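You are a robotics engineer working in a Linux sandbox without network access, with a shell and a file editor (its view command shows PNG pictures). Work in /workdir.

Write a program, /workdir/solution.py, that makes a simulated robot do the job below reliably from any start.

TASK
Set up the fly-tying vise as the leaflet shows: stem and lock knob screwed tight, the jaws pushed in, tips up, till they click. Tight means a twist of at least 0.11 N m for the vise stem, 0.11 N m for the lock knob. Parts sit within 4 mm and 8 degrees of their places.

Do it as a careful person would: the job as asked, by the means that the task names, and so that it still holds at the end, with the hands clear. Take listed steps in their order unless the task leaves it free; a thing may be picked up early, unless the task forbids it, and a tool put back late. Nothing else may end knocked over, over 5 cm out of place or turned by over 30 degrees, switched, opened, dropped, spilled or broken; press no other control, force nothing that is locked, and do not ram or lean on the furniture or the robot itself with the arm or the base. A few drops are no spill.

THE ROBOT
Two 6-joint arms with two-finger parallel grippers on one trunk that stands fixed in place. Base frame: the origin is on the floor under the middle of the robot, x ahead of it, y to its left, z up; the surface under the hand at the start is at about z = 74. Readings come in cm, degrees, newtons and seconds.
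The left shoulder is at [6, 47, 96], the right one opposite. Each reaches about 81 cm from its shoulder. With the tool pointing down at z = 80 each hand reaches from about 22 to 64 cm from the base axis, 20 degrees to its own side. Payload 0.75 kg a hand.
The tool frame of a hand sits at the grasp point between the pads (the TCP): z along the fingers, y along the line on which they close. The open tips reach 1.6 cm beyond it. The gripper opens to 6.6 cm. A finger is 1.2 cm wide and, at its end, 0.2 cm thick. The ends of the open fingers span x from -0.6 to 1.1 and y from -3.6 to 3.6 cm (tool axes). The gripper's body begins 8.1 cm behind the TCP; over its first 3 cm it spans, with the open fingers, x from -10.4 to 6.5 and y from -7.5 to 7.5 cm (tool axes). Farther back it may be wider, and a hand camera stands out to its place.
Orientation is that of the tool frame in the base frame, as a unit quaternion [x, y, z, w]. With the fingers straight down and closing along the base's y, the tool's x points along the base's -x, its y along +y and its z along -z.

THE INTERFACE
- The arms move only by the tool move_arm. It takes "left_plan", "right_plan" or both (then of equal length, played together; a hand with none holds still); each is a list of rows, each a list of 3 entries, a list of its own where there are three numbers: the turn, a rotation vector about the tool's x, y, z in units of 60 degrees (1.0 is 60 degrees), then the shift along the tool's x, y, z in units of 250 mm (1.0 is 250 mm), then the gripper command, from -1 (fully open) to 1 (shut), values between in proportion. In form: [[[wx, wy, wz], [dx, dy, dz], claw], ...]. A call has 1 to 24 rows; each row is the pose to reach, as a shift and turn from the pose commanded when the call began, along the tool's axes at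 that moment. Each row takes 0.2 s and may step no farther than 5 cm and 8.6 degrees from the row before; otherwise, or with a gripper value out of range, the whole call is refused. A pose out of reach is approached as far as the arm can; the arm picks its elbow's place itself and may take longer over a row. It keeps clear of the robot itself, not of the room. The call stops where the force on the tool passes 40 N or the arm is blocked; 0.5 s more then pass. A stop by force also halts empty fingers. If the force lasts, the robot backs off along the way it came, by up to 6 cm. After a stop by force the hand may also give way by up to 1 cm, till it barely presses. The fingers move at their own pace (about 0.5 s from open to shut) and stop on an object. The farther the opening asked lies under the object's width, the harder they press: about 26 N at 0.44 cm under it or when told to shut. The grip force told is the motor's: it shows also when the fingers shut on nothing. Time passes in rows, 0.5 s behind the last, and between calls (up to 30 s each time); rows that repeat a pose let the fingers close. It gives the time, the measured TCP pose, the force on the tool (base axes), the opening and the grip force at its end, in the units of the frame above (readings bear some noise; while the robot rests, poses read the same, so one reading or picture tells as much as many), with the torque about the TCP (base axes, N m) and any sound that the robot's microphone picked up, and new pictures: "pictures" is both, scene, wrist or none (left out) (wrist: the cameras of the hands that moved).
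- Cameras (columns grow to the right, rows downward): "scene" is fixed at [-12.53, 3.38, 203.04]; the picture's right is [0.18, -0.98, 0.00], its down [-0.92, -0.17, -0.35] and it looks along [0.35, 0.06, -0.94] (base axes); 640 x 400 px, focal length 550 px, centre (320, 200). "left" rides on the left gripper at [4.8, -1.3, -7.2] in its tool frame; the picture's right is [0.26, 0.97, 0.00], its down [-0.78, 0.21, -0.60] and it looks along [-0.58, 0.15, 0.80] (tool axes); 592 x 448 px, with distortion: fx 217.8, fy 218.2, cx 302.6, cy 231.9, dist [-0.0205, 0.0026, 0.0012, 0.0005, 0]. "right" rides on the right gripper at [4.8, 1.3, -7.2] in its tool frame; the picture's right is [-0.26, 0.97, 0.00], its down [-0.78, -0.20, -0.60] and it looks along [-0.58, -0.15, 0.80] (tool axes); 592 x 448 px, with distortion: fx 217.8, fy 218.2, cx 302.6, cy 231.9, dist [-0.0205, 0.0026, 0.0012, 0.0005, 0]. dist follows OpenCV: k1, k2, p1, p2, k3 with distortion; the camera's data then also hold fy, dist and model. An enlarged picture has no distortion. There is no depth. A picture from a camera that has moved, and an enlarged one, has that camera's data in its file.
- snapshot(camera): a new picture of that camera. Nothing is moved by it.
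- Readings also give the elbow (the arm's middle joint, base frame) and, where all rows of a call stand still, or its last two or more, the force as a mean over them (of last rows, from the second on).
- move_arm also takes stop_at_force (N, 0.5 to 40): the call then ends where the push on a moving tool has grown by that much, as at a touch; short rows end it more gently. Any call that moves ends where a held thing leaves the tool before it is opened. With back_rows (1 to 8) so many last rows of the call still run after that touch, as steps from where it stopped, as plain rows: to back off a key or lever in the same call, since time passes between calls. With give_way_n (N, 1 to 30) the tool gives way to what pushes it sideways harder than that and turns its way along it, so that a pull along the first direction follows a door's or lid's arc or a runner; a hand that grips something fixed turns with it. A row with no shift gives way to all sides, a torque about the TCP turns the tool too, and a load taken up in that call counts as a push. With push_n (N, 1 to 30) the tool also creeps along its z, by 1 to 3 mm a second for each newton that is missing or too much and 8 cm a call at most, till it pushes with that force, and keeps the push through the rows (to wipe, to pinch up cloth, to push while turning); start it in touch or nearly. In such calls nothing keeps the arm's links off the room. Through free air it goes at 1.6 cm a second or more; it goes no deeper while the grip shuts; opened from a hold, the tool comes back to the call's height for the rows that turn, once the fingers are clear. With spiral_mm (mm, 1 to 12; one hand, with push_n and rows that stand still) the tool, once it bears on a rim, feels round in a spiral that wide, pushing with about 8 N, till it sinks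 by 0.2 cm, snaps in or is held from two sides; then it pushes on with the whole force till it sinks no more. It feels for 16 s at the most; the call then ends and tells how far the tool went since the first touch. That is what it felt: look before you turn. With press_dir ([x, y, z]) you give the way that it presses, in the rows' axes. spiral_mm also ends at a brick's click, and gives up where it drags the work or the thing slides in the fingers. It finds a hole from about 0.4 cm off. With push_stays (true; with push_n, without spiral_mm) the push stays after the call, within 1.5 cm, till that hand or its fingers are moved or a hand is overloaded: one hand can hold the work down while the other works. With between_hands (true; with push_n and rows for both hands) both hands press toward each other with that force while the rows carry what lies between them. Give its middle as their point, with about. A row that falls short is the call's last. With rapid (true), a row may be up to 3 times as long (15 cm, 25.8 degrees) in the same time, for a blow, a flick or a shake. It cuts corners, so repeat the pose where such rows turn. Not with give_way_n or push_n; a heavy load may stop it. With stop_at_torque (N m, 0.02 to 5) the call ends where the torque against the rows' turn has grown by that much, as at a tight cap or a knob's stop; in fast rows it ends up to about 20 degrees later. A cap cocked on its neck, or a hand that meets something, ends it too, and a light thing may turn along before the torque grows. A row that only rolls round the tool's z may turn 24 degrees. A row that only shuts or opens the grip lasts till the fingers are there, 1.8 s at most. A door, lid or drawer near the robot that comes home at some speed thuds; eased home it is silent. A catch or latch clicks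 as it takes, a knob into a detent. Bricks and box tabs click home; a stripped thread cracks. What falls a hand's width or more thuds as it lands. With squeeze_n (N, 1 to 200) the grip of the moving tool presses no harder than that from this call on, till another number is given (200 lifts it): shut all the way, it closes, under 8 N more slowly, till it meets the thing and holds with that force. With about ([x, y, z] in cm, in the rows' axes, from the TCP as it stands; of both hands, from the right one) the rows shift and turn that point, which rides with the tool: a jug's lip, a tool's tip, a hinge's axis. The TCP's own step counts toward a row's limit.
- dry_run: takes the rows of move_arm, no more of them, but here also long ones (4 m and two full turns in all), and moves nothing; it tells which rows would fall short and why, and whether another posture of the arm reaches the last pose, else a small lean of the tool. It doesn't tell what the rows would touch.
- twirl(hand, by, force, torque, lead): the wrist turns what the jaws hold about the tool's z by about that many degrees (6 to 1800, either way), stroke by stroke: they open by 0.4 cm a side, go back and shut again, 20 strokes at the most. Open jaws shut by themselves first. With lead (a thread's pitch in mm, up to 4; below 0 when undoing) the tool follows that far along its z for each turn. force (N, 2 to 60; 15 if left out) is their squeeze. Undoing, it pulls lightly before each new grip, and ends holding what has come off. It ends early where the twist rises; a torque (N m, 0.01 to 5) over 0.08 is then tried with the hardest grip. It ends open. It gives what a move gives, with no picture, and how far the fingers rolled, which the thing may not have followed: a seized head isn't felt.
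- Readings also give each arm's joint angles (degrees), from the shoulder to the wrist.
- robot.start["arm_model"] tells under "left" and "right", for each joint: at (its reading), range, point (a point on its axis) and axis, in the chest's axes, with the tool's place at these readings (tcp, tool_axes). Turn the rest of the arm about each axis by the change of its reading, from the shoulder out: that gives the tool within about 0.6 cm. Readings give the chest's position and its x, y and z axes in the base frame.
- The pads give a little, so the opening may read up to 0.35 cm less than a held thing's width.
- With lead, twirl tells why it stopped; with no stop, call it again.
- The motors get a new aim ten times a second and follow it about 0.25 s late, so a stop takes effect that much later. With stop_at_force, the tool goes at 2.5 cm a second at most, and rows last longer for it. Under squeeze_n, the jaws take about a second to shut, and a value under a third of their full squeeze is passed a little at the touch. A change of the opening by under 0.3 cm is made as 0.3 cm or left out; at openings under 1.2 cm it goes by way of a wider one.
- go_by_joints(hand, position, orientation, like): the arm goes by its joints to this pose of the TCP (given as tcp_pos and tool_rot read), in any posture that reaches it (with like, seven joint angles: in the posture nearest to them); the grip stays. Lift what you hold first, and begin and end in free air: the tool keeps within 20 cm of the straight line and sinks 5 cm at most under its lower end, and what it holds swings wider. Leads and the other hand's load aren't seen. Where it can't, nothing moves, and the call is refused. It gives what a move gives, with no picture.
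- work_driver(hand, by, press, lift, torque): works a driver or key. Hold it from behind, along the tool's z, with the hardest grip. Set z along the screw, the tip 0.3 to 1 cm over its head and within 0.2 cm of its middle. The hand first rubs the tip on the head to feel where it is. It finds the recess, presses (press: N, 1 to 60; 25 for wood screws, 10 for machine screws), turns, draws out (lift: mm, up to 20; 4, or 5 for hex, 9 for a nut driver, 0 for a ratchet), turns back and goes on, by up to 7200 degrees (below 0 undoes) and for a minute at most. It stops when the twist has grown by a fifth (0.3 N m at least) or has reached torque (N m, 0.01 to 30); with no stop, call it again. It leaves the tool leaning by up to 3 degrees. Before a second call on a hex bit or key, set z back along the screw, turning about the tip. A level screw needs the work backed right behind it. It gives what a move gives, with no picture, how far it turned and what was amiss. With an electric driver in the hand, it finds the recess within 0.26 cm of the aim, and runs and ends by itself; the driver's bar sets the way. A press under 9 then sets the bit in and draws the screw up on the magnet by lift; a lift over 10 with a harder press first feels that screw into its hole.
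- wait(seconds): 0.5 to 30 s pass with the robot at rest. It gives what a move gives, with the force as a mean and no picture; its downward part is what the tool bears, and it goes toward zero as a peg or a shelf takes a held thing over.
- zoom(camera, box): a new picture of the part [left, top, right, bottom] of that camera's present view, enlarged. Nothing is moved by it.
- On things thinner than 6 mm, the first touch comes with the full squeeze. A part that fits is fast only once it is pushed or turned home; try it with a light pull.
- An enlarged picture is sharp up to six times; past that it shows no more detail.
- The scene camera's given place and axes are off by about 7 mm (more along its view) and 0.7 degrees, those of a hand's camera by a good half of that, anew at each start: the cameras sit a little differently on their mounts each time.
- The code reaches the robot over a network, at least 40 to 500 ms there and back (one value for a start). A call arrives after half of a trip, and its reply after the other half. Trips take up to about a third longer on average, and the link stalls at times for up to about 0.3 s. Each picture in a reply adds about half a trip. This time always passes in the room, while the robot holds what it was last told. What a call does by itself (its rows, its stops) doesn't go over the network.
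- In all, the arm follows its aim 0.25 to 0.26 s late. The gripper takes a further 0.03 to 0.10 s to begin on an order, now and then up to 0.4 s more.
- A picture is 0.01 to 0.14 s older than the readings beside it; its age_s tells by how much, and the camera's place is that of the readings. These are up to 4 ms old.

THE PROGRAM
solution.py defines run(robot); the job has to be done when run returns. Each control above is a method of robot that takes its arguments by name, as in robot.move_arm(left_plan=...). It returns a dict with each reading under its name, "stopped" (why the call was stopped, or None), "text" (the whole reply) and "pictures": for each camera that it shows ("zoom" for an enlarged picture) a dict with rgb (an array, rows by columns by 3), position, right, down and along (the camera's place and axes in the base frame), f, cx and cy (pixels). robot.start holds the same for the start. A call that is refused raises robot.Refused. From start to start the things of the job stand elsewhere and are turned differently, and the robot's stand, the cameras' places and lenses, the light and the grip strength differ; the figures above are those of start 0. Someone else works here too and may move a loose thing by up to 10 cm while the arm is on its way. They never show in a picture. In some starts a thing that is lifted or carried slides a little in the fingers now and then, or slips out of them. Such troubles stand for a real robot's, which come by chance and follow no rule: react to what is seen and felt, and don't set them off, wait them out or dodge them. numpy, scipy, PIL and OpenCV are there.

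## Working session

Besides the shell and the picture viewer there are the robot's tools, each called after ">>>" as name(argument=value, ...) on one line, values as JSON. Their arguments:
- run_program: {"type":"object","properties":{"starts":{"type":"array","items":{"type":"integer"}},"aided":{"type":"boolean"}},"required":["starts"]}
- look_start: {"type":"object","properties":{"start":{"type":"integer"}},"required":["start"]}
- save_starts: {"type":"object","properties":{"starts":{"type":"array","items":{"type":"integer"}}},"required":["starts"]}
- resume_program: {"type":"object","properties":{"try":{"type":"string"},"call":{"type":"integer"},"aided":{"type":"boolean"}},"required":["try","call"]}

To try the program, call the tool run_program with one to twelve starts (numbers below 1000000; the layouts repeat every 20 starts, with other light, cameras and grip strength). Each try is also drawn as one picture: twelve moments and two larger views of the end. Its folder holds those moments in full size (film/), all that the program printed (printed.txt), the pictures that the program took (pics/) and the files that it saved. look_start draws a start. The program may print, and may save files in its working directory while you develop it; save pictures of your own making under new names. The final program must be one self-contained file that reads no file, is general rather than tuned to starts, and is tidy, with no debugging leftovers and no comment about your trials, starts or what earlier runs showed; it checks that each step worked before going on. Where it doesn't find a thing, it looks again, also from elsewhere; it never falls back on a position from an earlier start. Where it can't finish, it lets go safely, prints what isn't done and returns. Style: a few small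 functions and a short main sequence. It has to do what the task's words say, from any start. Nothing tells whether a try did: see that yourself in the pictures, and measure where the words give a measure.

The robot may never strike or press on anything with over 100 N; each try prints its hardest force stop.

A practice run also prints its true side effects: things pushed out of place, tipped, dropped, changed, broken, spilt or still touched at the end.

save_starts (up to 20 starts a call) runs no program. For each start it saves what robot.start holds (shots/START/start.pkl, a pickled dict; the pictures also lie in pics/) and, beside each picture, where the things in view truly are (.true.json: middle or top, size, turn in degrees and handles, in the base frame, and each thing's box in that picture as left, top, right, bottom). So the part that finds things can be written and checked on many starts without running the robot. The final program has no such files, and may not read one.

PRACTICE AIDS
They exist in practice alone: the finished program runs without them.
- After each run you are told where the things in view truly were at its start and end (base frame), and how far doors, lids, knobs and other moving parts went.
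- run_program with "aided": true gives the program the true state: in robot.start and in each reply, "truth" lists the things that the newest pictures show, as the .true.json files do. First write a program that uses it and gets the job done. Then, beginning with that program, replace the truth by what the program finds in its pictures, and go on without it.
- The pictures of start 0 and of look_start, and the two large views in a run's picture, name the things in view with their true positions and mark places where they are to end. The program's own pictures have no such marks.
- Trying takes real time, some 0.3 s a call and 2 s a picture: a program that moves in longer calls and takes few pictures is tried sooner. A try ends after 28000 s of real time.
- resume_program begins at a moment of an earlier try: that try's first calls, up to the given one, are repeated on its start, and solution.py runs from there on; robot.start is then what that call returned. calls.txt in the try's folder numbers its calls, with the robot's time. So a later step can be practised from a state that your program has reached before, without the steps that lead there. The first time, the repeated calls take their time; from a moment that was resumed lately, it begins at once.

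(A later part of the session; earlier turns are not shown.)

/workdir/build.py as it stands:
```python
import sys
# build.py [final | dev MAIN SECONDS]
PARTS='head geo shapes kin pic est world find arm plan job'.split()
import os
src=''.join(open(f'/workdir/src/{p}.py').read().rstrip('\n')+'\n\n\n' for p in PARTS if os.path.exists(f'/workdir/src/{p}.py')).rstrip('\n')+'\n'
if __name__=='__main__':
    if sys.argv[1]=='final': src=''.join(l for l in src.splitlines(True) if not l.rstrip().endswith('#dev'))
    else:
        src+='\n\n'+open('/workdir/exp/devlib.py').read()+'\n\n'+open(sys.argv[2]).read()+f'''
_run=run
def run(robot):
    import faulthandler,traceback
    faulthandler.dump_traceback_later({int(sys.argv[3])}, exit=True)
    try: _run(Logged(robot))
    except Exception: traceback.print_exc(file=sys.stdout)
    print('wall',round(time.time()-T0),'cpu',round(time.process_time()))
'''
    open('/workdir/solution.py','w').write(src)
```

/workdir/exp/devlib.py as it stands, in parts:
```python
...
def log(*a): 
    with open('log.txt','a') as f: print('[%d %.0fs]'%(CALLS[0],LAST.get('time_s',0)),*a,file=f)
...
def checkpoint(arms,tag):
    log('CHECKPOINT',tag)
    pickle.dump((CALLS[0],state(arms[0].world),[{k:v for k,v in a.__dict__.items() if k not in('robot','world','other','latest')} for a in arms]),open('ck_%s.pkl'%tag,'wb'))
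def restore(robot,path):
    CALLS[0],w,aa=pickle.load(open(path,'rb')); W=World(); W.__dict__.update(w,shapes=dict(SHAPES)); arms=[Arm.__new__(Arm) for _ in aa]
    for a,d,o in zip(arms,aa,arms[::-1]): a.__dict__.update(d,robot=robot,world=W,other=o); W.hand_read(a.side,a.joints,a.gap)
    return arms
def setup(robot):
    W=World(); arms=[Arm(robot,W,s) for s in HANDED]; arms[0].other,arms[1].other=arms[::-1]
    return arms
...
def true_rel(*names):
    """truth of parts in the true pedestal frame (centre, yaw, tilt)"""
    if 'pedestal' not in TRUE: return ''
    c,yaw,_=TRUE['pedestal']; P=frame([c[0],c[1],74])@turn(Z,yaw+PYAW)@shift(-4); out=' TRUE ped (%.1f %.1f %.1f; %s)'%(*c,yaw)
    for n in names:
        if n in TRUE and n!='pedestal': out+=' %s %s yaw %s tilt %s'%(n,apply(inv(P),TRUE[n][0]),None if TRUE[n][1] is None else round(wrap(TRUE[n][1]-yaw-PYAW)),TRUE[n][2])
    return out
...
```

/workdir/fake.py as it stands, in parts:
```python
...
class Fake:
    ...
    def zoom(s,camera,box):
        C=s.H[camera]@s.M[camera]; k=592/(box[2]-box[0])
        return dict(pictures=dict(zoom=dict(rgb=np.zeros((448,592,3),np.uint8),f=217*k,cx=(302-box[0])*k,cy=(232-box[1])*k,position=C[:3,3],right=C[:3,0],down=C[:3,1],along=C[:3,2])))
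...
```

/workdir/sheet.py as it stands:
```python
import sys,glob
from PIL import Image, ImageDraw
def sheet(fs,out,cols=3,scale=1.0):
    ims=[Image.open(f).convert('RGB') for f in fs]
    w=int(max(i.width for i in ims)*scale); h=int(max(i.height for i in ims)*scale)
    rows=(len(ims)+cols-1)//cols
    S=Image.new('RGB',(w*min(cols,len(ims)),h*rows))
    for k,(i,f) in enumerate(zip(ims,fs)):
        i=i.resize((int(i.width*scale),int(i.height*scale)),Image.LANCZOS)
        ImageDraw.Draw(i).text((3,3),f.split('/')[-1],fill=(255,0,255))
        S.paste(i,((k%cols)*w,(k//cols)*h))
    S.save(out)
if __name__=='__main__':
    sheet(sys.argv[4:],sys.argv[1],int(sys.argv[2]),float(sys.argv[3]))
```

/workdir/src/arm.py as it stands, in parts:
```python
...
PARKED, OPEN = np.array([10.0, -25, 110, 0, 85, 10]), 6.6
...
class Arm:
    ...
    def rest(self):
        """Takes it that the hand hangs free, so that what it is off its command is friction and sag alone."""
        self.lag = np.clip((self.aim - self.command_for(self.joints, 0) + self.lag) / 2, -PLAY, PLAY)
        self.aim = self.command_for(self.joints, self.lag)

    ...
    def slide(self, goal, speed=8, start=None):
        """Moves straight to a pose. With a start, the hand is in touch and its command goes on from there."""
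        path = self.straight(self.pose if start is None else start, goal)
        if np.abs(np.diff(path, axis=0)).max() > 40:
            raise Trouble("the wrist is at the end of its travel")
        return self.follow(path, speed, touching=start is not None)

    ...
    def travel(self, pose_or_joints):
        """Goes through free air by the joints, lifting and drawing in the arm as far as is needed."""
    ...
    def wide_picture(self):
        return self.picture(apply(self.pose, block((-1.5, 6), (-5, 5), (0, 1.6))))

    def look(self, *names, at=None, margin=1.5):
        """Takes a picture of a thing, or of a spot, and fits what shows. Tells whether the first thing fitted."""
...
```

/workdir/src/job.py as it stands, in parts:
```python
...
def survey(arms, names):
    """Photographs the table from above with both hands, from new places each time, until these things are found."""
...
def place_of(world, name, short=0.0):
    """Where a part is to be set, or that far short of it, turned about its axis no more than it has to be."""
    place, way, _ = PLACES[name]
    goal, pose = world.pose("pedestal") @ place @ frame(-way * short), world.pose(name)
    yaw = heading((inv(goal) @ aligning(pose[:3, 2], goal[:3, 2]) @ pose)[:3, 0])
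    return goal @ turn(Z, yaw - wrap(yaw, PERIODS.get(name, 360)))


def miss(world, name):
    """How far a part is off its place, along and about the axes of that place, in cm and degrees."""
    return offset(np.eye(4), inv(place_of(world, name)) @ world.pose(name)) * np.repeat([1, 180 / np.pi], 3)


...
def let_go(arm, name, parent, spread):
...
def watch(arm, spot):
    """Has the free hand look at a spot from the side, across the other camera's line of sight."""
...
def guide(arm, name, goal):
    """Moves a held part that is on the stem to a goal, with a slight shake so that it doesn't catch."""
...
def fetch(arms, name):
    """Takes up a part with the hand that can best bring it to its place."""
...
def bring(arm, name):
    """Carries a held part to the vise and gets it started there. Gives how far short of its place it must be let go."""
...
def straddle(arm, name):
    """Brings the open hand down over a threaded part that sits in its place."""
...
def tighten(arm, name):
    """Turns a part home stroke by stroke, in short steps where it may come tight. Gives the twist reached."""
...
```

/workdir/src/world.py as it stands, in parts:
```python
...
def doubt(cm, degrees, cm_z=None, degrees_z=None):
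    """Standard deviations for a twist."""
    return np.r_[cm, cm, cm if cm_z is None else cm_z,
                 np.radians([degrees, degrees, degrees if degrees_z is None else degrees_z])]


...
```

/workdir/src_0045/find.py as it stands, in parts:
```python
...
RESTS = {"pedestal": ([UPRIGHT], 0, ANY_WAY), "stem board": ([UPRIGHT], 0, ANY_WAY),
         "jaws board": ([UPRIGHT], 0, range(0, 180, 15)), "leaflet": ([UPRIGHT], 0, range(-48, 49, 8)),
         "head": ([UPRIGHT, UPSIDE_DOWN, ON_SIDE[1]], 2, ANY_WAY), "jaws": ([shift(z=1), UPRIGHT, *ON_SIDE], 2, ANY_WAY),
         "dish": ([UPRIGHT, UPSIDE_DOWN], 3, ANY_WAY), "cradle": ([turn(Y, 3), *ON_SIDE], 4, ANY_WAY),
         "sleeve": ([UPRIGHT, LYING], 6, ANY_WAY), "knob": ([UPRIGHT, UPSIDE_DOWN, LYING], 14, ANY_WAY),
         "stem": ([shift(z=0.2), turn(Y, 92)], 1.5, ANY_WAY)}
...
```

```bash
cd /workdir && export OMP_NUM_THREADS=1 OPENBLAS_NUM_THREADS=1 && timeout 500 python3 t_plan.py 0 1 2 3 4 5 6 7 8 9 10 11 12 13 14 15 16 17 18 19
```

```text
0 rL 50 rR 74 stem l1.2 t34/r2.2 t66 | dish l1.7 t-50 +0/- | sleeve -/- | cradle l0.6 t-12/- | head l1.0 t12/- | knob -/- | jaws l0.6 t-12/- 2s
1 rL 50 rR 66 stem l2.1 t50/r1.2 t34 | dish l1.3 t-42 +0/- | sleeve l0.8 t34/r1.1 t34 | cradle l0.9 t-12/- | head l1.3 t24/r1.4 t50 | knob l1.7 t-50/r1.8 t-50 | jaws l0.6 t0/- 2s
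2 rL 54 rR 62 stem -/r0.9 t50 | dish l1.7 t0 +3/- | sleeve -/r1.7 t75 | cradle l1.0 t-12/- | head -/r2.0 t50 | knob l2.2 t-50/r1.5 t-50 | jaws l1.1 t24/- 2s
3 rL 50 rR 74 stem l2.1 t50/r2.0 t50 | dish l1.5 t-42 +0/- | sleeve l1.8 t90/r2.2 t75 | cradle l0.6 t-12/- | head l1.6 t24/- | knob -/r2.4 t-50 | jaws l0.6 t-12/- 2s
4 rL 52 rR 61 stem -/r0.9 t50 | dish l1.6 t0 +3/- | sleeve -/- | cradle l1.0 t-12/- | head -/r2.1 t50 | knob -/- | jaws l0.9 t-12/- 2s
5 rL 56 rR 73 stem l2.5 t66/r2.0 t58 | dish l1.5 t-42 +0/- | sleeve l1.2 t34/r2.0 t58 | cradle l1.1 t-12/- | head l1.4 t34/- | knob -/- | jaws l0.6 t12/- 1s
6 rL 52 rR 67 stem l3.4 t66/r1.2 t50 | dish l1.4 t-42 +0/- | sleeve l1.1 t34/r1.1 t42 | cradle l1.0 t-12/- | head l1.6 t34/- | knob -/r1.5 t-50 | jaws l0.6 t0/- 2s
7 rL 48 rR 75 stem l1.4 t42/r2.4 t66 | dish l1.7 t0 +3/- | sleeve l0.9 t42/r2.1 t58 | cradle l0.8 t-12/- | head l1.0 t12/- | knob l1.9 t50/r1.4 t90 | jaws l0.6 t0/- 2s
8 rL 52 rR 59 stem -/r0.8 t50 | dish l1.7 t0 +3/- | sleeve l1.6 t42/r0.8 t34 | cradle l0.9 t-12/- | head l2.1 t24/r1.3 t24 | knob l2.2 t0/- | jaws l0.6 t-12/- 2s
9 rL 59 rR 76 stem l2.1 t66/r2.8 t58 | dish l1.5 t-50 +0/- | sleeve l1.0 t34/r2.7 t66 | cradle l1.6 t-34/- | head l1.4 t24/- | knob l2.8 t-50/- | jaws l0.7 t12/- 1s
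10 rL 59 rR 76 stem l2.5 t66/r2.5 t58 | dish l1.5 t-42 +0/- | sleeve l1.4 t34/r2.4 t66 | cradle l1.4 t24/- | head l1.5 t34/- | knob -/- | jaws l0.6 t12/- 1s
11 rL 55 rR 68 stem -/r1.3 t50 | dish l1.7 t-42 +0/- | sleeve l1.9 t42/r1.3 t42 | cradle l1.0 t12/- | head l2.1 t34/- | knob -/r1.6 t-50 | jaws l0.8 t0/- 2s
12 rL 47 rR 69 stem l1.5 t42/r1.4 t42 | dish l1.4 t-42 +0/- | sleeve l0.9 t34/r1.4 t42 | cradle l0.8 t0/- | head l1.4 t-12/- | knob -/r1.1 t90 | jaws l0.7 t12/- 2s
13 rL 40 rR 72 stem l2.2 t58/r1.7 t50 | dish l2.6 t-24 +4/- | sleeve l0.7 t34/r1.5 t50 | cradle l0.9 t-12/- | head l1.7 t24/- | knob -/r1.8 t-50 | jaws l0.6 t12/- 1s
14 rL 53 rR 69 stem l2.5 t66/r1.5 t42 | dish l2.3 t0 +3/- | sleeve l1.0 t34/r1.5 t42 | cradle l0.5 t-12/- | head l2.3 t24/r1.5 t50 | knob l2.8 t-50/r1.7 t-50 | jaws l0.7 t-12/- 1s
15 rL 55 rR 67 stem l2.9 t75/r1.2 t50 | dish l1.7 t-42 +0/- | sleeve l1.4 t34/r1.1 t42 | cradle l1.2 t-12/- | head l1.6 t24/- | knob -/r1.0 t90 | jaws l0.6 t12/- 1s
16 rL 55 rR 74 stem l2.6 t75/r2.0 t50 | dish l1.4 t-42 +0/- | sleeve l2.0 t66/r1.8 t58 | cradle l1.1 t12/- | head l1.5 t34/- | knob -/- | jaws l0.6 t-12/- 1s
17 rL 41 rR 68 stem l1.2 t34/r1.3 t42 | dish l1.6 t0 +3/- | sleeve l0.7 t34/r1.5 t42 | cradle l0.9 t-12/- | head l1.1 t0/- | knob l2.7 t-50/r1.6 t-50 | jaws l0.6 t-12/- 1s
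18 rL 56 rR 58 stem -/r0.8 t50 | dish l1.7 t-42 +0/- | sleeve -/r0.8 t34 | cradle l0.9 t12/- | head -/r1.2 t50 | knob -/r1.3 t-12 | jaws l1.3 t24/- 2s
19 rL 49 rR 69 stem l1.7 t50/r1.4 t42 | dish l1.4 t-42 +0/- | sleeve l0.7 t34/r1.3 t42 | cradle l1.1 t-12/- | head l1.3 t12/r1.9 t50 | knob l2.3 t-50/r1.7 t-50 | jaws l0.6 t0/- 2s
```

```bash
cd /workdir && sed -i 's/^PYAW=0/PYAW=180/' exp/devlib.py && cat > exp/all1.py <<'EOF'
def steps(arms,names):
    L,R=arms; W=L.world
    for name in names:
        arm=fetch(arms,name); checkpoint(arms,name+'_held')
        short=bring(arm,name); checkpoint(arms,name+'_in')
        if name in THREADS:
            arm.rest(); arm.slide(arm.pose); let_go(arm,name,'pedestal',doubt(0.05,1,0.1,4)); arm.travel(PARKED); arm.other.travel(PARKED)
            straddle(L,name); checkpoint(arms,name+'_straddled'); tighten(L,name)
        else: lay(arm,name,short)
        checkpoint(arms,name)
def run(robot):
    arms=setup(robot)
    survey(arms,list(RESTS)); checkpoint(arms,'survey')
    steps(arms,list(PLACES)[:-1])
EOF
python3 build.py dev exp/all1.py 1500
```

```text
(no output)
```

>>> run_program(starts=[1,19], aided=true)

```text
start 1: the program ran to its end; ended at 195 s after 134 calls; force stops 0; side effects: none; picture: runs/020_start1/film.png
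truly, at the start (base frame, cm): vise pedestal middle [40.5, 14.0, 75.4], turned -98.0 degrees; clippings dish middle [37.4, 36.7, 75.8], turned 117.0 degrees; spacer sleeve middle [34.5, 0.9, 77.2], turned -72.0 degrees; bobbin cradle middle [52.6, 26.3, 76.1], turned 100.0 degrees; rotary head middle [37.0, -6.9, 75.9], turned 77.0 degrees; vise stem middle [44.5, -14.8, 83.8], turned -88.0 degrees; lock knob middle [45.1, -1.4, 75.5], turned -99.0 degrees; vise jaws middle [44.2, 41.6, 77.2], turned 77.0 degrees; vise stem board middle [40.3, -9.9, 75.0], turned -88.0 degrees; vise jaws board middle [38.1, 41.6, 74.9], turned -84.0 degrees; leaflet middle [66.6, 13.6, 87.3], turned -90.0 degrees
truly, at the end (base frame, cm): vise pedestal middle [40.2, 13.8, 75.4], turned -100.0 degrees; clippings dish middle [37.4, 36.7, 75.8], turned 117.0 degrees; spacer sleeve middle [34.5, 0.9, 77.2], turned -72.0 degrees; bobbin cradle middle [52.6, 26.3, 76.1], turned 100.0 degrees; rotary head middle [37.1, -6.9, 75.9], turned 86.0 degrees; vise stem middle [39.4, 9.9, 84.6], turned -97.0 degrees; lock knob middle [45.1, -1.4, 75.5], turned -99.0 degrees; vise jaws middle [44.2, 41.6, 77.2], turned 77.0 degrees; vise stem board middle [40.3, -9.9, 75.0], turned -88.0 degrees; leaflet middle [66.6, 13.6, 87.3], turned -90.0 degrees; vise jaws board middle [38.1, 41.6, 74.9], turned -84.0 degrees
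Traceback (most recent call last):
  File "solution.py", line 1444, in run
    try: _run(Logged(robot))
         ~~~~^^^^^^^^^^^^^^^
  File "solution.py", line 1438, in run
    steps(arms,list(PLACES)[:-1])
    ~~~~~^^^^^^^^^^^^^^^^^^^^^^^^
  File "solution.py", line 1428, in steps
    arm=fetch(arms,name); checkpoint(arms,name+'_held')
  File "solution.py", line 1253, in fetch
    raise Trouble("no way to take the " + name)
<run_path>.Trouble: no way to take the dish
wall 187 cpu 44

start 19: the program ran to its end; ended at 260 s after 133 calls; force stops 1, the hardest at 46 N; side effects: vise dish is still touched; vise stem is still touched; picture: runs/020_start19/film.png
truly, at the start (base frame, cm): vise pedestal middle [41.1, 16.8, 75.4], turned -89.0 degrees; clippings dish middle [40.3, 41.9, 75.8], turned -105.0 degrees; spacer sleeve middle [29.8, 1.6, 77.2], turned 3.0 degrees; bobbin cradle middle [34.1, 41.8, 77.2], turned -105.0 degrees; rotary head middle [41.2, -1.5, 75.9], turned 59.0 degrees; vise stem middle [45.1, -11.6, 83.8], turned -110.0 degrees; lock knob middle [33.5, -11.4, 75.5], turned -157.0 degrees; vise jaws middle [45.7, 38.0, 77.2], turned 66.0 degrees; vise stem board middle [43.0, -5.5, 75.0], turned -110.0 degrees; vise jaws board middle [40.0, 40.1, 74.9], turned -105.0 degrees; leaflet middle [65.9, 25.0, 87.3], turned -88.0 degrees
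truly, at the end (base frame, cm): vise pedestal middle [40.6, 16.5, 75.4], turned -93.0 degrees; clippings dish middle [40.6, 16.2, 84.6], turned -92.0 degrees; spacer sleeve middle [29.8, 1.6, 77.2], turned 3.0 degrees; bobbin cradle middle [34.1, 41.8, 77.2], turned -105.0 degrees; rotary head middle [41.2, -1.5, 75.9], turned 70.0 degrees; vise stem middle [40.4, 12.5, 84.6], turned -176.0 degrees; lock knob middle [33.5, -11.5, 75.5], turned -157.0 degrees; vise jaws middle [45.7, 38.0, 77.2], turned 65.0 degrees; vise stem board middle [43.0, -5.6, 75.0], turned -110.0 degrees; leaflet middle [65.9, 25.0, 87.3], turned -88.0 degrees; vise jaws board middle [40.0, 40.1, 74.9], turned -105.0 degrees
Traceback (most recent call last):
  File "solution.py", line 1444, in run
    try: _run(Logged(robot))
         ~~~~^^^^^^^^^^^^^^^
  File "solution.py", line 1438, in run
    steps(arms,list(PLACES)[:-1])
    ~~~~~^^^^^^^^^^^^^^^^^^^^^^^^
  File "solution.py", line 1433, in steps
    else: lay(arm,name,short)
          ~~~^^^^^^^^^^^^^^^^
  File "solution.py", line 1294, in lay
    guide(arm, name, place_of(world, name, short - 0.5))
    ~~~~~^^^^^^^^^^^^^^^^^^^^^^^^^^^^^^^^^^^^^^^^^^^^^^^
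  File "solution.py", line 1230, in guide
    arm.creep([hand_for(arm, name, nudge(start, s * offset(start, goal))) for s in part],
    ~~~~~~~~~^^^^^^^^^^^^^^^^^^^^^^^^^^^^^^^^^^^^^^^^^^^^^^^^^^^^^^^^^^^^^^^^^^^^^^^^^^^^
  File "solution.py", line 903, in creep
    return self.play(self.command_for(path, lags))
           ~~~~~~~~~^^^^^^^^^^^^^^^^^^^^^^^^^^^^^^
  File "solution.py", line 847, in play
    reply = self.robot.move_arm(**{self.side + "_plan": self.rows(commands)}, pictures="none", **options)
  File "solution.py", line 1368, in call
    r=getattr(self._r,name)(**k); LAST.update(r); TRUE.update(truth(*NAMES.values()))
Refused: row 1 steps farther than a row can; nothing moved
wall 232 cpu 43
```

```bash
cd /workdir && grep -v 'look ' runs/020_start1/log.txt | cut -c1-260 | grep -v 'twist -\?0.0[0-7]'; echo; grep -v 'look ' runs/020_start19/log.txt | cut -c1-260| grep -v 'twist -\?0.0[0-7]'
```

```text
[19 17s] CHECKPOINT survey
[21 41s] square [(np.float64(0.16), 3), (np.float64(0.18), 3), (np.float64(0.22), 3), (np.float64(0.52), 32), (np.float64(0.55), 42), (np.float64(0.44), -15), (np.float64(0.42), -15), (np.float64(0.42), -8), (np.float64(0.18), 2)] {'stem': ([44.5, -14.8, 83.8]
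[21 41s] plan stem right 1.20 [0.   0.15 6.63] tilt 42
[28 50s] grip stem 1.09 [-0.14 -0.37 -6.75]
[30 51s] in hand [ 0.14  0.03 -0.1  -0.22 -0.45  0.13]
[30 51s] CHECKPOINT stem_held
[40 66s] peck stem [ 0.32 -0.27  0.51 -5.85  0.2  -0.  ] sunk -0.01 trim [0. 0. 0.] [-0.4, -0.7, 5.5]  TRUE ped (40.5 14.0 75.4; -98.0) stem [ 0.7  -0.26 11.6 ] yaw -178 tilt 6
[47 75s] peck stem [-0.05  0.55  0.46  0.58 -0.5  -0.09] sunk 0.04 trim [-0.19  0.16  0.  ] [-0.5, -0.3, 1.8]  TRUE ped (40.5 14.0 75.4; -98.0) stem [ 0.54  0.22 11.6 ] yaw -179 tilt 1
[53 82s] peck stem [-0.27 -0.34  0.5  -2.05  0.5   0.33] sunk -0.00 trim [-0.16 -0.14  0.  ] [-1.7, -2.4, 4.4]  TRUE ped (40.5 14.0 75.4; -98.0) stem [ 0.03  0.25 11.6 ] yaw -178 tilt 2
[59 90s] peck stem [ 0.2   0.33  0.49  1.76 -0.91 -0.15] sunk 0.01 trim [-0.    0.06  0.  ] [-2.9, -1.9, 1.3]  TRUE ped (40.5 14.0 75.4; -98.0) stem [ 0.17 -0.03 11.6 ] yaw -179 tilt 1
[65 98s] peck stem [-0.    0.   -0.02 -0.22  0.15 -0.5 ] sunk 0.52 trim [-0.12 -0.13  0.  ] [0.0, 0.0, 0.1]  TRUE ped (40.4 13.9 75.4; -99.0) stem [ 0.05 -0.02 11.1 ] yaw -178 tilt 0
[65 98s] CHECKPOINT stem_in
[84 133s] straddle [-0.01  0.03 -0.11  0.05  0.11 -0.23] [ 0.04  0.   -0.1  -0.18  0.   -0.08]  TRUE ped (40.4 13.9 75.4; -99.0) stem [ 0.05 -0.02 11.1 ] yaw -178 tilt 0
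[84 133s] CHECKPOINT stem_straddled
[101 160s] turn 804 twist 0.09 lag -0.6 gap 0.73 z 92.84
[114 175s] turn 1104 twist 0.08 lag -0.9 gap 0.73 z 92.88
[117 178s] turn 1194 twist 0.08 lag -0.9 gap 0.73 z 92.82
[119 180s] turn 1254 twist 0.08 lag -0.8 gap 0.73 z 92.79
[126 188s] turn 1374 twist 0.09 lag -0.9 gap 0.73 z 92.86
[128 190s] turn 1434 twist 0.19 lag -1.4 gap 0.73 z 92.83
[129 191s] turn 1442 twist 0.24 lag -1.2 gap 0.73 z 92.82
[134 194s] tight stem hand yaw 1.8 [-0.01  0.01  1.75 -0.02 -0.    3.45]  TRUE ped (40.2 13.8 75.4; -100.0) stem [ 0.02  0.11 10.6 ] yaw -177 tilt 0
[134 194s] CHECKPOINT stem

[18 24s] CHECKPOINT survey
[20 48s] square [(np.float64(0.2), -20), (np.float64(0.22), -19), (np.float64(0.41), 0), (np.float64(0.42), 2), (np.float64(0.45), 21), (np.float64(0.58), 31), (np.float64(0.56), 41), (np.float64(0.28), -21), (np.float64(0.22), -20)] {'stem': ([45.1, -11.6, 83
[20 48s] plan stem right 1.50 [ 0.13 -0.22  4.97] tilt 50
[27 61s] grip stem 1.11 [-0.11  0.1  -4.98]
[29 62s] in hand [-0.15  0.   -0.12  0.08 -0.12  0.08]
[29 62s] CHECKPOINT stem_held
[40 85s] peck stem [-0.   -0.02 -0.01  0.14 -0.02  0.18] sunk 0.51 trim [0. 0. 0.] [-7.1, -11.0, 6.5]  TRUE ped (41.1 16.8 75.4; -89.0) stem [-0.   -0.03 11.1 ] yaw 90 tilt 0
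[40 85s] CHECKPOINT stem_in
[54 118s] straddle [ 0.03  0.12 -0.08  0.11  0.2   0.24] [-0.01  0.01 -0.06  0.2  -0.1  -1.32]  TRUE ped (41.1 16.8 75.4; -89.0) stem [-0.   -0.03 11.1 ] yaw 90 tilt 0
[54 118s] CHECKPOINT stem_straddled
[68 148s] turn 815 twist 0.08 lag -0.6 gap 0.70 z 92.18
[80 166s] turn 1077 twist 0.09 lag -0.8 gap 0.70 z 92.10
[81 168s] turn 1107 twist 0.09 lag -0.8 gap 0.70 z 92.16
[91 183s] turn 1317 twist 0.08 lag -0.7 gap 1.00 z 92.02
[92 184s] turn 1347 twist 0.09 lag -0.7 gap 1.00 z 92.06
[93 185s] turn 1377 twist 0.11 lag -0.9 gap 1.00 z 92.06
[94 187s] turn 1385 twist 0.11 lag -0.7 gap 1.00 z 92.07
[95 188s] turn 1393 twist 0.09 lag -0.7 gap 1.00 z 92.07
[96 189s] turn 1423 twist 0.08 lag -0.6 gap 1.00 z 92.05
[99 193s] turn 1513 twist 0.10 lag -0.9 gap 0.74 z 91.96
[100 194s] turn 1521 twist 0.16 lag -1.0 gap 0.70 z 91.97
[101 196s] turn 1529 twist 0.24 lag -1.1 gap 0.74 z 91.96
[106 200s] tight stem hand yaw 3.9 [-0.    0.    1.72  0.01 -0.02  6.92]  TRUE ped (40.6 16.5 75.4; -93.0) stem [-0.   -0.01 10.6 ] yaw 97 tilt 0
[106 200s] CHECKPOINT stem
[106 200s] plan dish left 2.02 [ 0.14 -0.14  1.9 ] tilt 0
[115 222s] grip dish 2.04 [ 0.   -0.08 -1.79]
[117 224s] in hand [-0.26 -0.02 -0.15  0.47 -0.2   2.75]
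[117 224s] CHECKPOINT dish_held
[127 244s] peck dish [-0.07  0.05 13.28  0.83  0.06  0.23] sunk 1.52 trim [0. 0. 0.] [-0.5, 1.7, 0.0]  TRUE ped (40.6 16.5 75.4; -93.0) dish [ 3.7  -0.02 18.9 ] yaw -180 tilt 1
[127 244s] CHECKPOINT dish_in
[128 251s] guide dish [-0.01  0.04  5.92  0.64 -0.33  0.8 ] [0.1, 0.8, 1.3]
[129 254s]    ! move_arm stopped in row 12 (left hand): the force on the tool passed its limit at 46 N (the readings are from after the stop); the commanded pose is now the measured one ['stops so far: 1, the hardest at 46 N', 'stopped in row 12 (left hand): t
[129 254s] guide dish [ 0.01 -0.    5.02 -0.17  0.01  0.4 ] [-0.7, -0.4, 5.2]
[130 256s]    ! move_arm None ['stops so far: 1, the hardest at 46 N']
[132 256s] lay dish [-0.06  0.01  5.05  0.7   2.17  1.07] [0.0, -0.5, 2.3]  TRUE ped (40.6 16.5 75.4; -93.0) dish [ 3.7  -0.02 10.6 ] yaw -179 tilt 1
```

View /workdir/runs/020_start19/film.png

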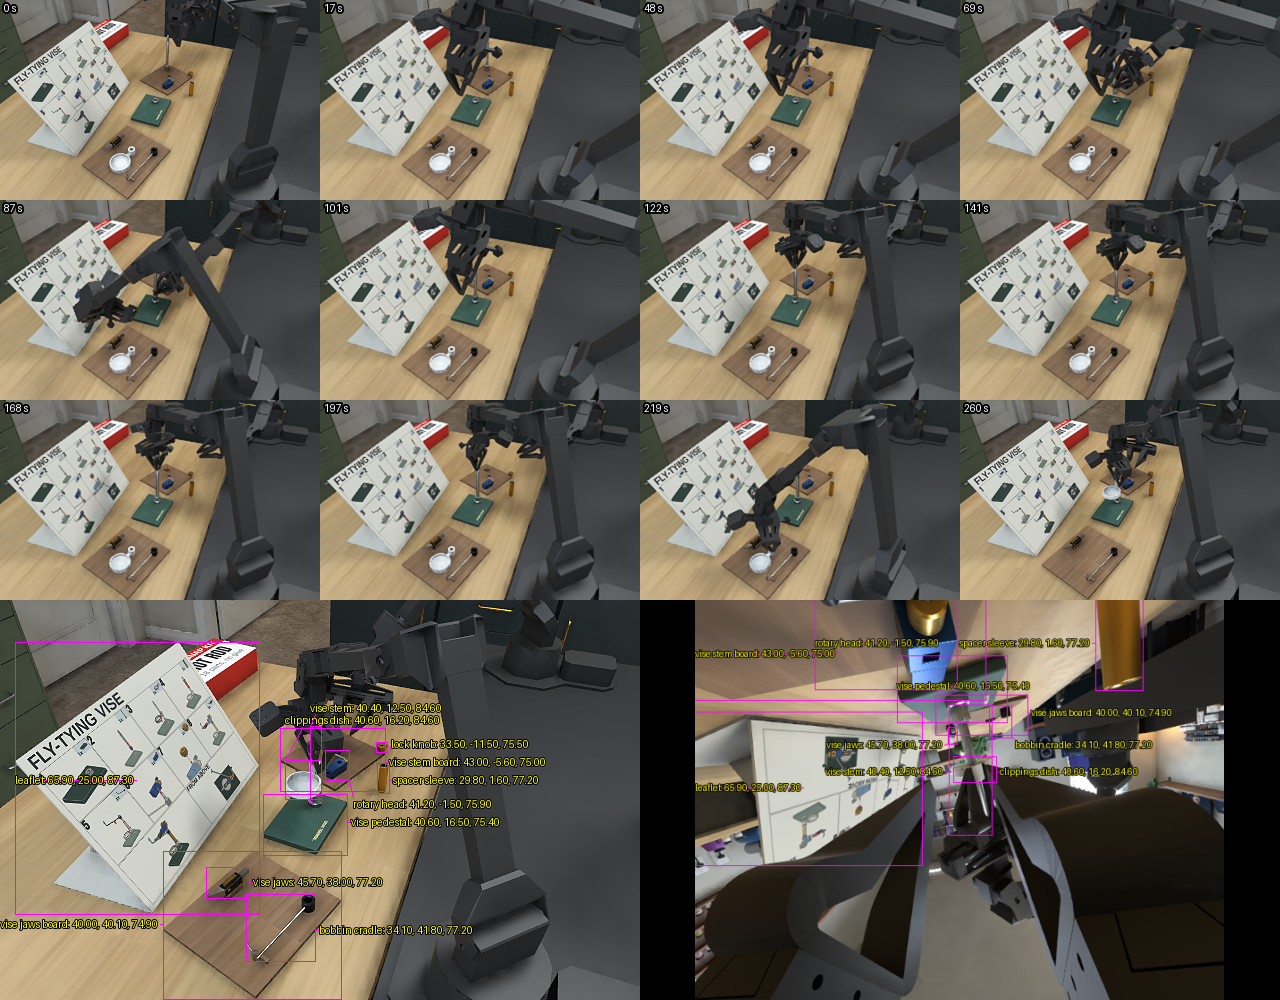

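```bash
cd /workdir && sed -n '1,200p' runs/020_start1/log.txt | grep -n 'look\|peck' | sed -n '4,34p' | cut -c1-200; cat runs/020_start19/calls.txt | sed -n '125,135p' | cut -c1-150; ls runs/020_start19/*.jpg | tail -12
cat > exp/t1.py <<'EOF'
def run(robot):
    arms=restore(robot,'/workdir/runs/020_start19/ck_dish_in.pkl'); L,R=arms; W=L.world
    guide(L,'dish',place_of(W,'dish',6)); 
    R.look('dish','stem',margin=3); log(miss(W,'dish'),true_rel('dish'))
    let_go(L,'dish','pedestal',doubt(0.1,2,0.3,2)); robot.zoom(camera='right',box=[0,0,592,448]); log(true_rel('dish'))
    robot.wait(seconds=5);  robot.zoom(camera='right',box=[0,0,592,448]); log(true_rel('dish'))
    L.travel(PARKED); watch(R,place_of(W,'dish',3)[:3,3]); R.wide_picture(); R.look('stem'); log(true_rel('dish'))
EOF
python3 build.py dev exp/t1.py 300
```

```text
8:[30 51s] look right stem stem 0.19 0.18 |pedestal 0.55 |stem board 0.03 |head 0.42 |jaws 0.63 |sleeve 0.18 moved [-0.13  0.03 -0.01 -0.17 -0.78  0.19]
11:[33 58s] look left stem stem 0.25 0.24 |stem board 0.24 |head 0.53 |sleeve 0.27 |knob 0.29 moved [-0.   -0.15  0.19 -0.23 -0.22 -0.79]
12:[34 58s] look right stem stem 0.22 0.24 |pedestal 0.01 |jaws board 0.36 |dish 0.56 |cradle 0.37 moved [ 0.01  0.   -0.    0.07 -0.03  0.06]
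13:[36 61s] look left stem stem 0.33 0.34 0.31 |pedestal 0.27 0.28 moved [-0.15 -0.26  0.02  0.38 -0.67  0.24]
14:[37 61s] look right stem stem 0.19 0.19 |pedestal 0.12 moved [ 0.02  0.   -0.05  0.04  0.2   0.25]
15:[39 66s] look left stem stem 0.55 0.23 |pedestal 0.08 moved [-0.49 -0.14  0.69  0.9  -6.92 -0.6 ]
16:[40 66s] look right stem stem 0.22 0.22 |pedestal 0.18 0.05 moved [-0.14 -0.04  0.11  0.09 -0.17 -0.09]
17:[40 66s] peck stem [ 0.32 -0.27  0.51 -5.85  0.2  -0.  ] sunk -0.01 trim [0. 0. 0.] [-0.4, -0.7, 5.5]  TRUE ped (40.5 14.0 75.4; -98.0) stem [ 0.7  -0.26 11.6 ] yaw -178 tilt 6
18:[42 68s] look left stem stem 0.22 0.20 |pedestal 0.10 moved [-0.03 -0.    0.07 -0.24 -0.21 -0.01]
19:[43 68s] look right stem stem 0.19 0.19 |pedestal 0.07 moved [ 0.   -0.01 -0.01 -0.15  0.05 -0.13]
20:[46 75s] look left stem stem 0.24 0.32 0.37 |pedestal 0.07 moved [-0.03 -0.06  0.07  0.12 -0.56  0.27]
21:[47 75s] look right stem stem 0.17 0.16 |pedestal 0.13 0.07 moved [ 0.01 -0.02  0.01  0.08 -0.14  0.06]
22:[47 75s] peck stem [-0.05  0.55  0.46  0.58 -0.5  -0.09] sunk 0.04 trim [-0.19  0.16  0.  ] [-0.5, -0.3, 1.8]  TRUE ped (40.5 14.0 75.4; -98.0) stem [ 0.54  0.22 11.6 ] yaw -179 tilt 1
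23:[49 78s] look left stem stem 0.31 0.21 |pedestal 0.12 moved [-0.03 -0.04  0.04 -0.39 -0.58 -0.37]
24:[50 78s] look right stem stem 0.21 0.20 |pedestal 0.15 0.05 moved [-0.08 -0.03  0.05  0.21 -0.45  0.1 ]
25:[52 82s] look left stem stem 0.33 0.21 |pedestal 0.13 0.09 moved [-0.24 -0.07  0.37  0.51 -2.98 -0.32]
26:[53 82s] look right stem stem 0.18 0.18 |pedestal 0.14 0.02 moved [-0.09 -0.02  0.07  0.   -0.19 -0.05]
27:[53 82s] peck stem [-0.27 -0.34  0.5  -2.05  0.5   0.33] sunk -0.00 trim [-0.16 -0.14  0.  ] [-1.7, -2.4, 4.4]  TRUE ped (40.5 14.0 75.4; -98.0) stem [ 0.03  0.25 11.6 ] yaw -178 tilt 2
28:[55 85s] look left stem stem 0.31 0.34 0.33 |pedestal 0.10 moved [-0.03 -0.03  0.1  -0.67 -0.07 -0.33]
29:[56 85s] look right stem stem 0.17 0.19 |pedestal 0.14 0.07 moved [-0.03 -0.01  0.04  0.06 -0.29  0.08]
30:[58 90s] look left stem stem 0.34 0.31 |pedestal 0.07 moved [ 0.   -0.04  0.1   0.18 -0.31  0.08]
31:[59 90s] look right stem stem 0.20 0.15 |pedestal 0.05 moved [-0.04 -0.03  0.07  0.15 -1.06 -0.32]
32:[59 90s] peck stem [ 0.2   0.33  0.49  1.76 -0.91 -0.15] sunk 0.01 trim [-0.    0.06  0.  ] [-2.9, -1.9, 1.3]  TRUE ped (40.5 14.0 75.4; -98.0) stem [ 0.17 -0.03 11.6 ] yaw -179 tilt 1
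33:[61 93s] look left stem stem 0.28 0.33 0.36 |pedestal 0.08 moved [-0.08 -0.13  0.05 -0.02 -0.41 -0.67]
34:[62 93s] look right stem stem 0.17 0.19 |pedestal 0.05 moved [-0.02  0.01  0.02  0.23 -0.21  0.27]
35:[64 98s] look left stem stem 0.28 0.22 |pedestal 0.07 moved [-0.06 -0.14  0.27  1.11 -0.9   0.17]
36:[65 98s] look right stem stem 0.22 0.17 |pedestal 0.16 0.05 moved [-0.14 -0.03  0.1   0.04 -0.41 -0.1 ]
37:[65 98s] peck stem [-0.    0.   -0.02 -0.22  0.15 -0.5 ] sunk 0.52 trim [-0.12 -0.13  0.  ] [0.0, 0.0, 0.1]  TRUE ped (40.4 13.9 75.4; -99.0) stem [ 0.05 -0.02 11.1 ] yaw -178 tilt 0
39:[72 114s] look right stem stem 0.22 0.22 moved [-0.21 -0.28  0.25  0.12  0.77  0.09]
40:[75 118s] look left stem stem 0.26 0.24 |pedestal -0.13 moved [-0.08 -0.15  0.22 -0.59 -0.94 -1.  ]
41:[80 125s] look left stem stem 0.26 0.28 |pedestal -0.18 moved [ 0.09  0.05  0.06 -0.1   0.12  0.46]
125 244.0 s move_arm
126 244.4 s zoom
127 245.4 s zoom
128 251.1 s move_arm
129 254.4 s move_arm
130 256.3 s move_arm
131 256.8 s zoom
132 258.1 s zoom
runs/020_start19/L106_r_stem.jpg
runs/020_start19/L111_l_dish.jpg
runs/020_start19/L113_l_dish.jpg
runs/020_start19/L117_l_dish.jpg
runs/020_start19/L120_r_dish.jpg
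runs/020_start19/L121_l_dish.jpg
runs/020_start19/L123_r_dish.jpg
runs/020_start19/L124_l_dish.jpg
runs/020_start19/L126_r_dish.jpg
runs/020_start19/L127_l_dish.jpg
runs/020_start19/L131_r_dish.jpg
runs/020_start19/L132_l_dish.jpg
```

>>> resume_program(try="runs/020_start19", call=127, aided=true)

```text
start 19: the program ran to its end; ended at 271 s after 12 calls; force stops 0; side effects: none; picture: runs/021_start19/film.png
truly, at the start (base frame, cm): vise pedestal middle [41.1, 16.8, 75.4], turned -89.0 degrees; clippings dish middle [40.3, 41.9, 75.8], turned -105.0 degrees; spacer sleeve middle [29.8, 1.6, 77.2], turned 3.0 degrees; bobbin cradle middle [34.1, 41.8, 77.2], turned -105.0 degrees; rotary head middle [41.2, -1.5, 75.9], turned 59.0 degrees; vise stem middle [45.1, -11.6, 83.8], turned -110.0 degrees; lock knob middle [33.5, -11.4, 75.5], turned -157.0 degrees; vise jaws middle [45.7, 38.0, 77.2], turned 66.0 degrees; vise stem board middle [43.0, -5.5, 75.0], turned -110.0 degrees; vise jaws board middle [40.0, 40.1, 74.9], turned -105.0 degrees; leaflet middle [65.9, 25.0, 87.3], turned -88.0 degrees
truly, at the end (base frame, cm): vise pedestal middle [40.6, 16.5, 75.4], turned -93.0 degrees; clippings dish middle [40.5, 16.2, 84.0], turned -92.0 degrees; spacer sleeve middle [29.8, 1.6, 77.2], turned 3.0 degrees; bobbin cradle middle [34.1, 41.8, 77.2], turned -105.0 degrees; rotary head middle [41.2, -1.5, 75.9], turned 70.0 degrees; vise stem middle [40.4, 12.5, 84.6], turned -176.0 degrees; lock knob middle [33.5, -11.5, 75.5], turned -157.0 degrees; vise jaws middle [45.7, 38.0, 77.2], turned 65.0 degrees; vise stem board middle [43.0, -5.6, 75.0], turned -110.0 degrees; vise jaws board middle [40.0, 40.1, 74.9],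 turned -105.0 degrees; leaflet middle [65.9, 25.0, 87.3], turned -88.0 degrees
wall 171 cpu 3
```

```bash
cd /workdir && cat runs/021_start19/log.txt | cut -c1-220; ls runs/021_start19/*.jpg runs/021_start19/pics; python3 sheet.py v/a.png 3 0.6 runs/020_start19/L113_l_dish.jpg runs/020_start19/L117_l_dish.jpg runs/020_start19/L123_r_dish.jpg runs/020_start19/L124_l_dish.jpg runs/020_start19/L126_r_dish.jpg runs/021_start19/L139*.jpg
```

```text
[128 249s] guide dish [-0.01  0.01  9.27  0.55 -0.35  0.63] [-0.1, 1.1, 1.4]
[129 252s] guide dish [ 0.02  0.07  5.65  0.17 -0.07  0.52] [0.4, -0.3, 0.1]
[130 252s] look right dish dish 0.13 0.18 |stem 0.17 0.15 |pedestal -0.13 |jaws board 0.37 |jaws 0.38 |cradle -0.08 moved [-0.03  0.05  0.03  0.26 -0.04  0.26]
[130 252s] [-0.01  0.08  5.61  0.34  0.41  0.3 ]  TRUE ped (40.6 16.5 75.4; -93.0) dish [ 3.7   0.08 11.2 ] yaw -180 tilt 1
[133 257s]  TRUE ped (40.6 16.5 75.4; -93.0) dish [ 3.7   0.08 10.  ] yaw -179 tilt 2
[135 264s]  TRUE ped (40.6 16.5 75.4; -93.0) dish [ 3.7   0.08 10.  ] yaw -179 tilt 2
[139 269s] look right stem stem 0.36 0.32 0.35 |pedestal 0.13 |jaws board 0.23 |jaws 0.62 |dish 0.23 |cradle 0.22 moved [-0.17  0.17  0.05  1.08 -0.3   0.75]
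[139 269s]  TRUE ped (40.6 16.5 75.4; -93.0) dish [ 3.7   0.08 10.  ] yaw -179 tilt 2
runs/021_start19/L130_r_dish.jpg
runs/021_start19/L139_r_stem.jpg

runs/021_start19/pics:
155_zoom.json
155_zoom.png
159_zoom.json
159_zoom.png
162_zoom.json
162_zoom.png
165_zoom.json
165_zoom.png
168_zoom.json
168_zoom.png
169_zoom.json
169_zoom.png
```

View /workdir/v/a.png

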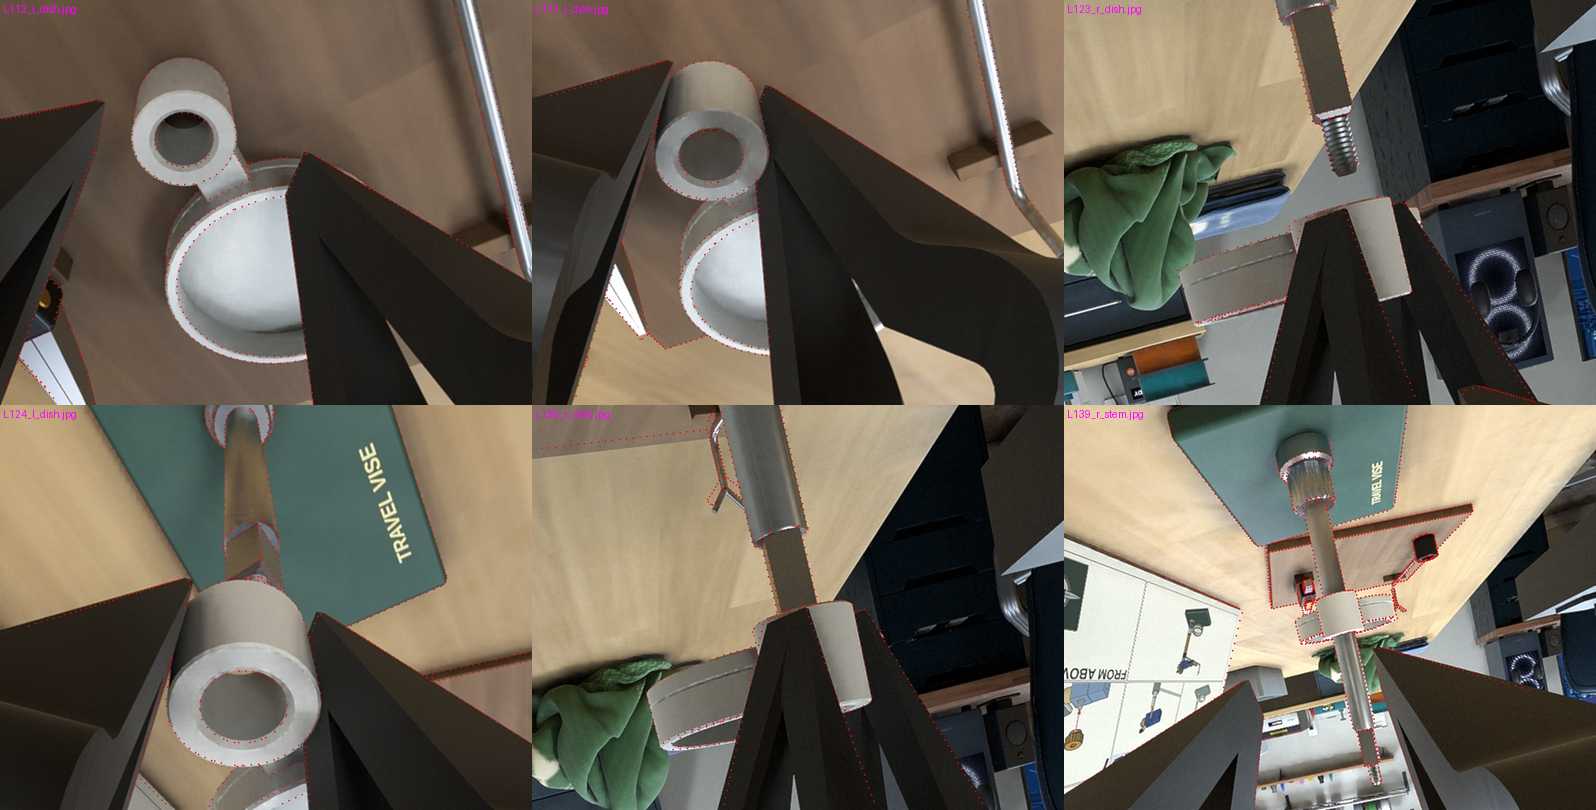

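```bash
cd /workdir && python3 sheet.py v/a.png 3 0.7 runs/020_start1/L036*.jpg runs/020_start1/L037*.jpg runs/020_start1/L039*.jpg runs/020_start1/L043*.jpg runs/020_start1/L042*.jpg runs/020_start1/L046*.jpg
```

```text
(no output)
```

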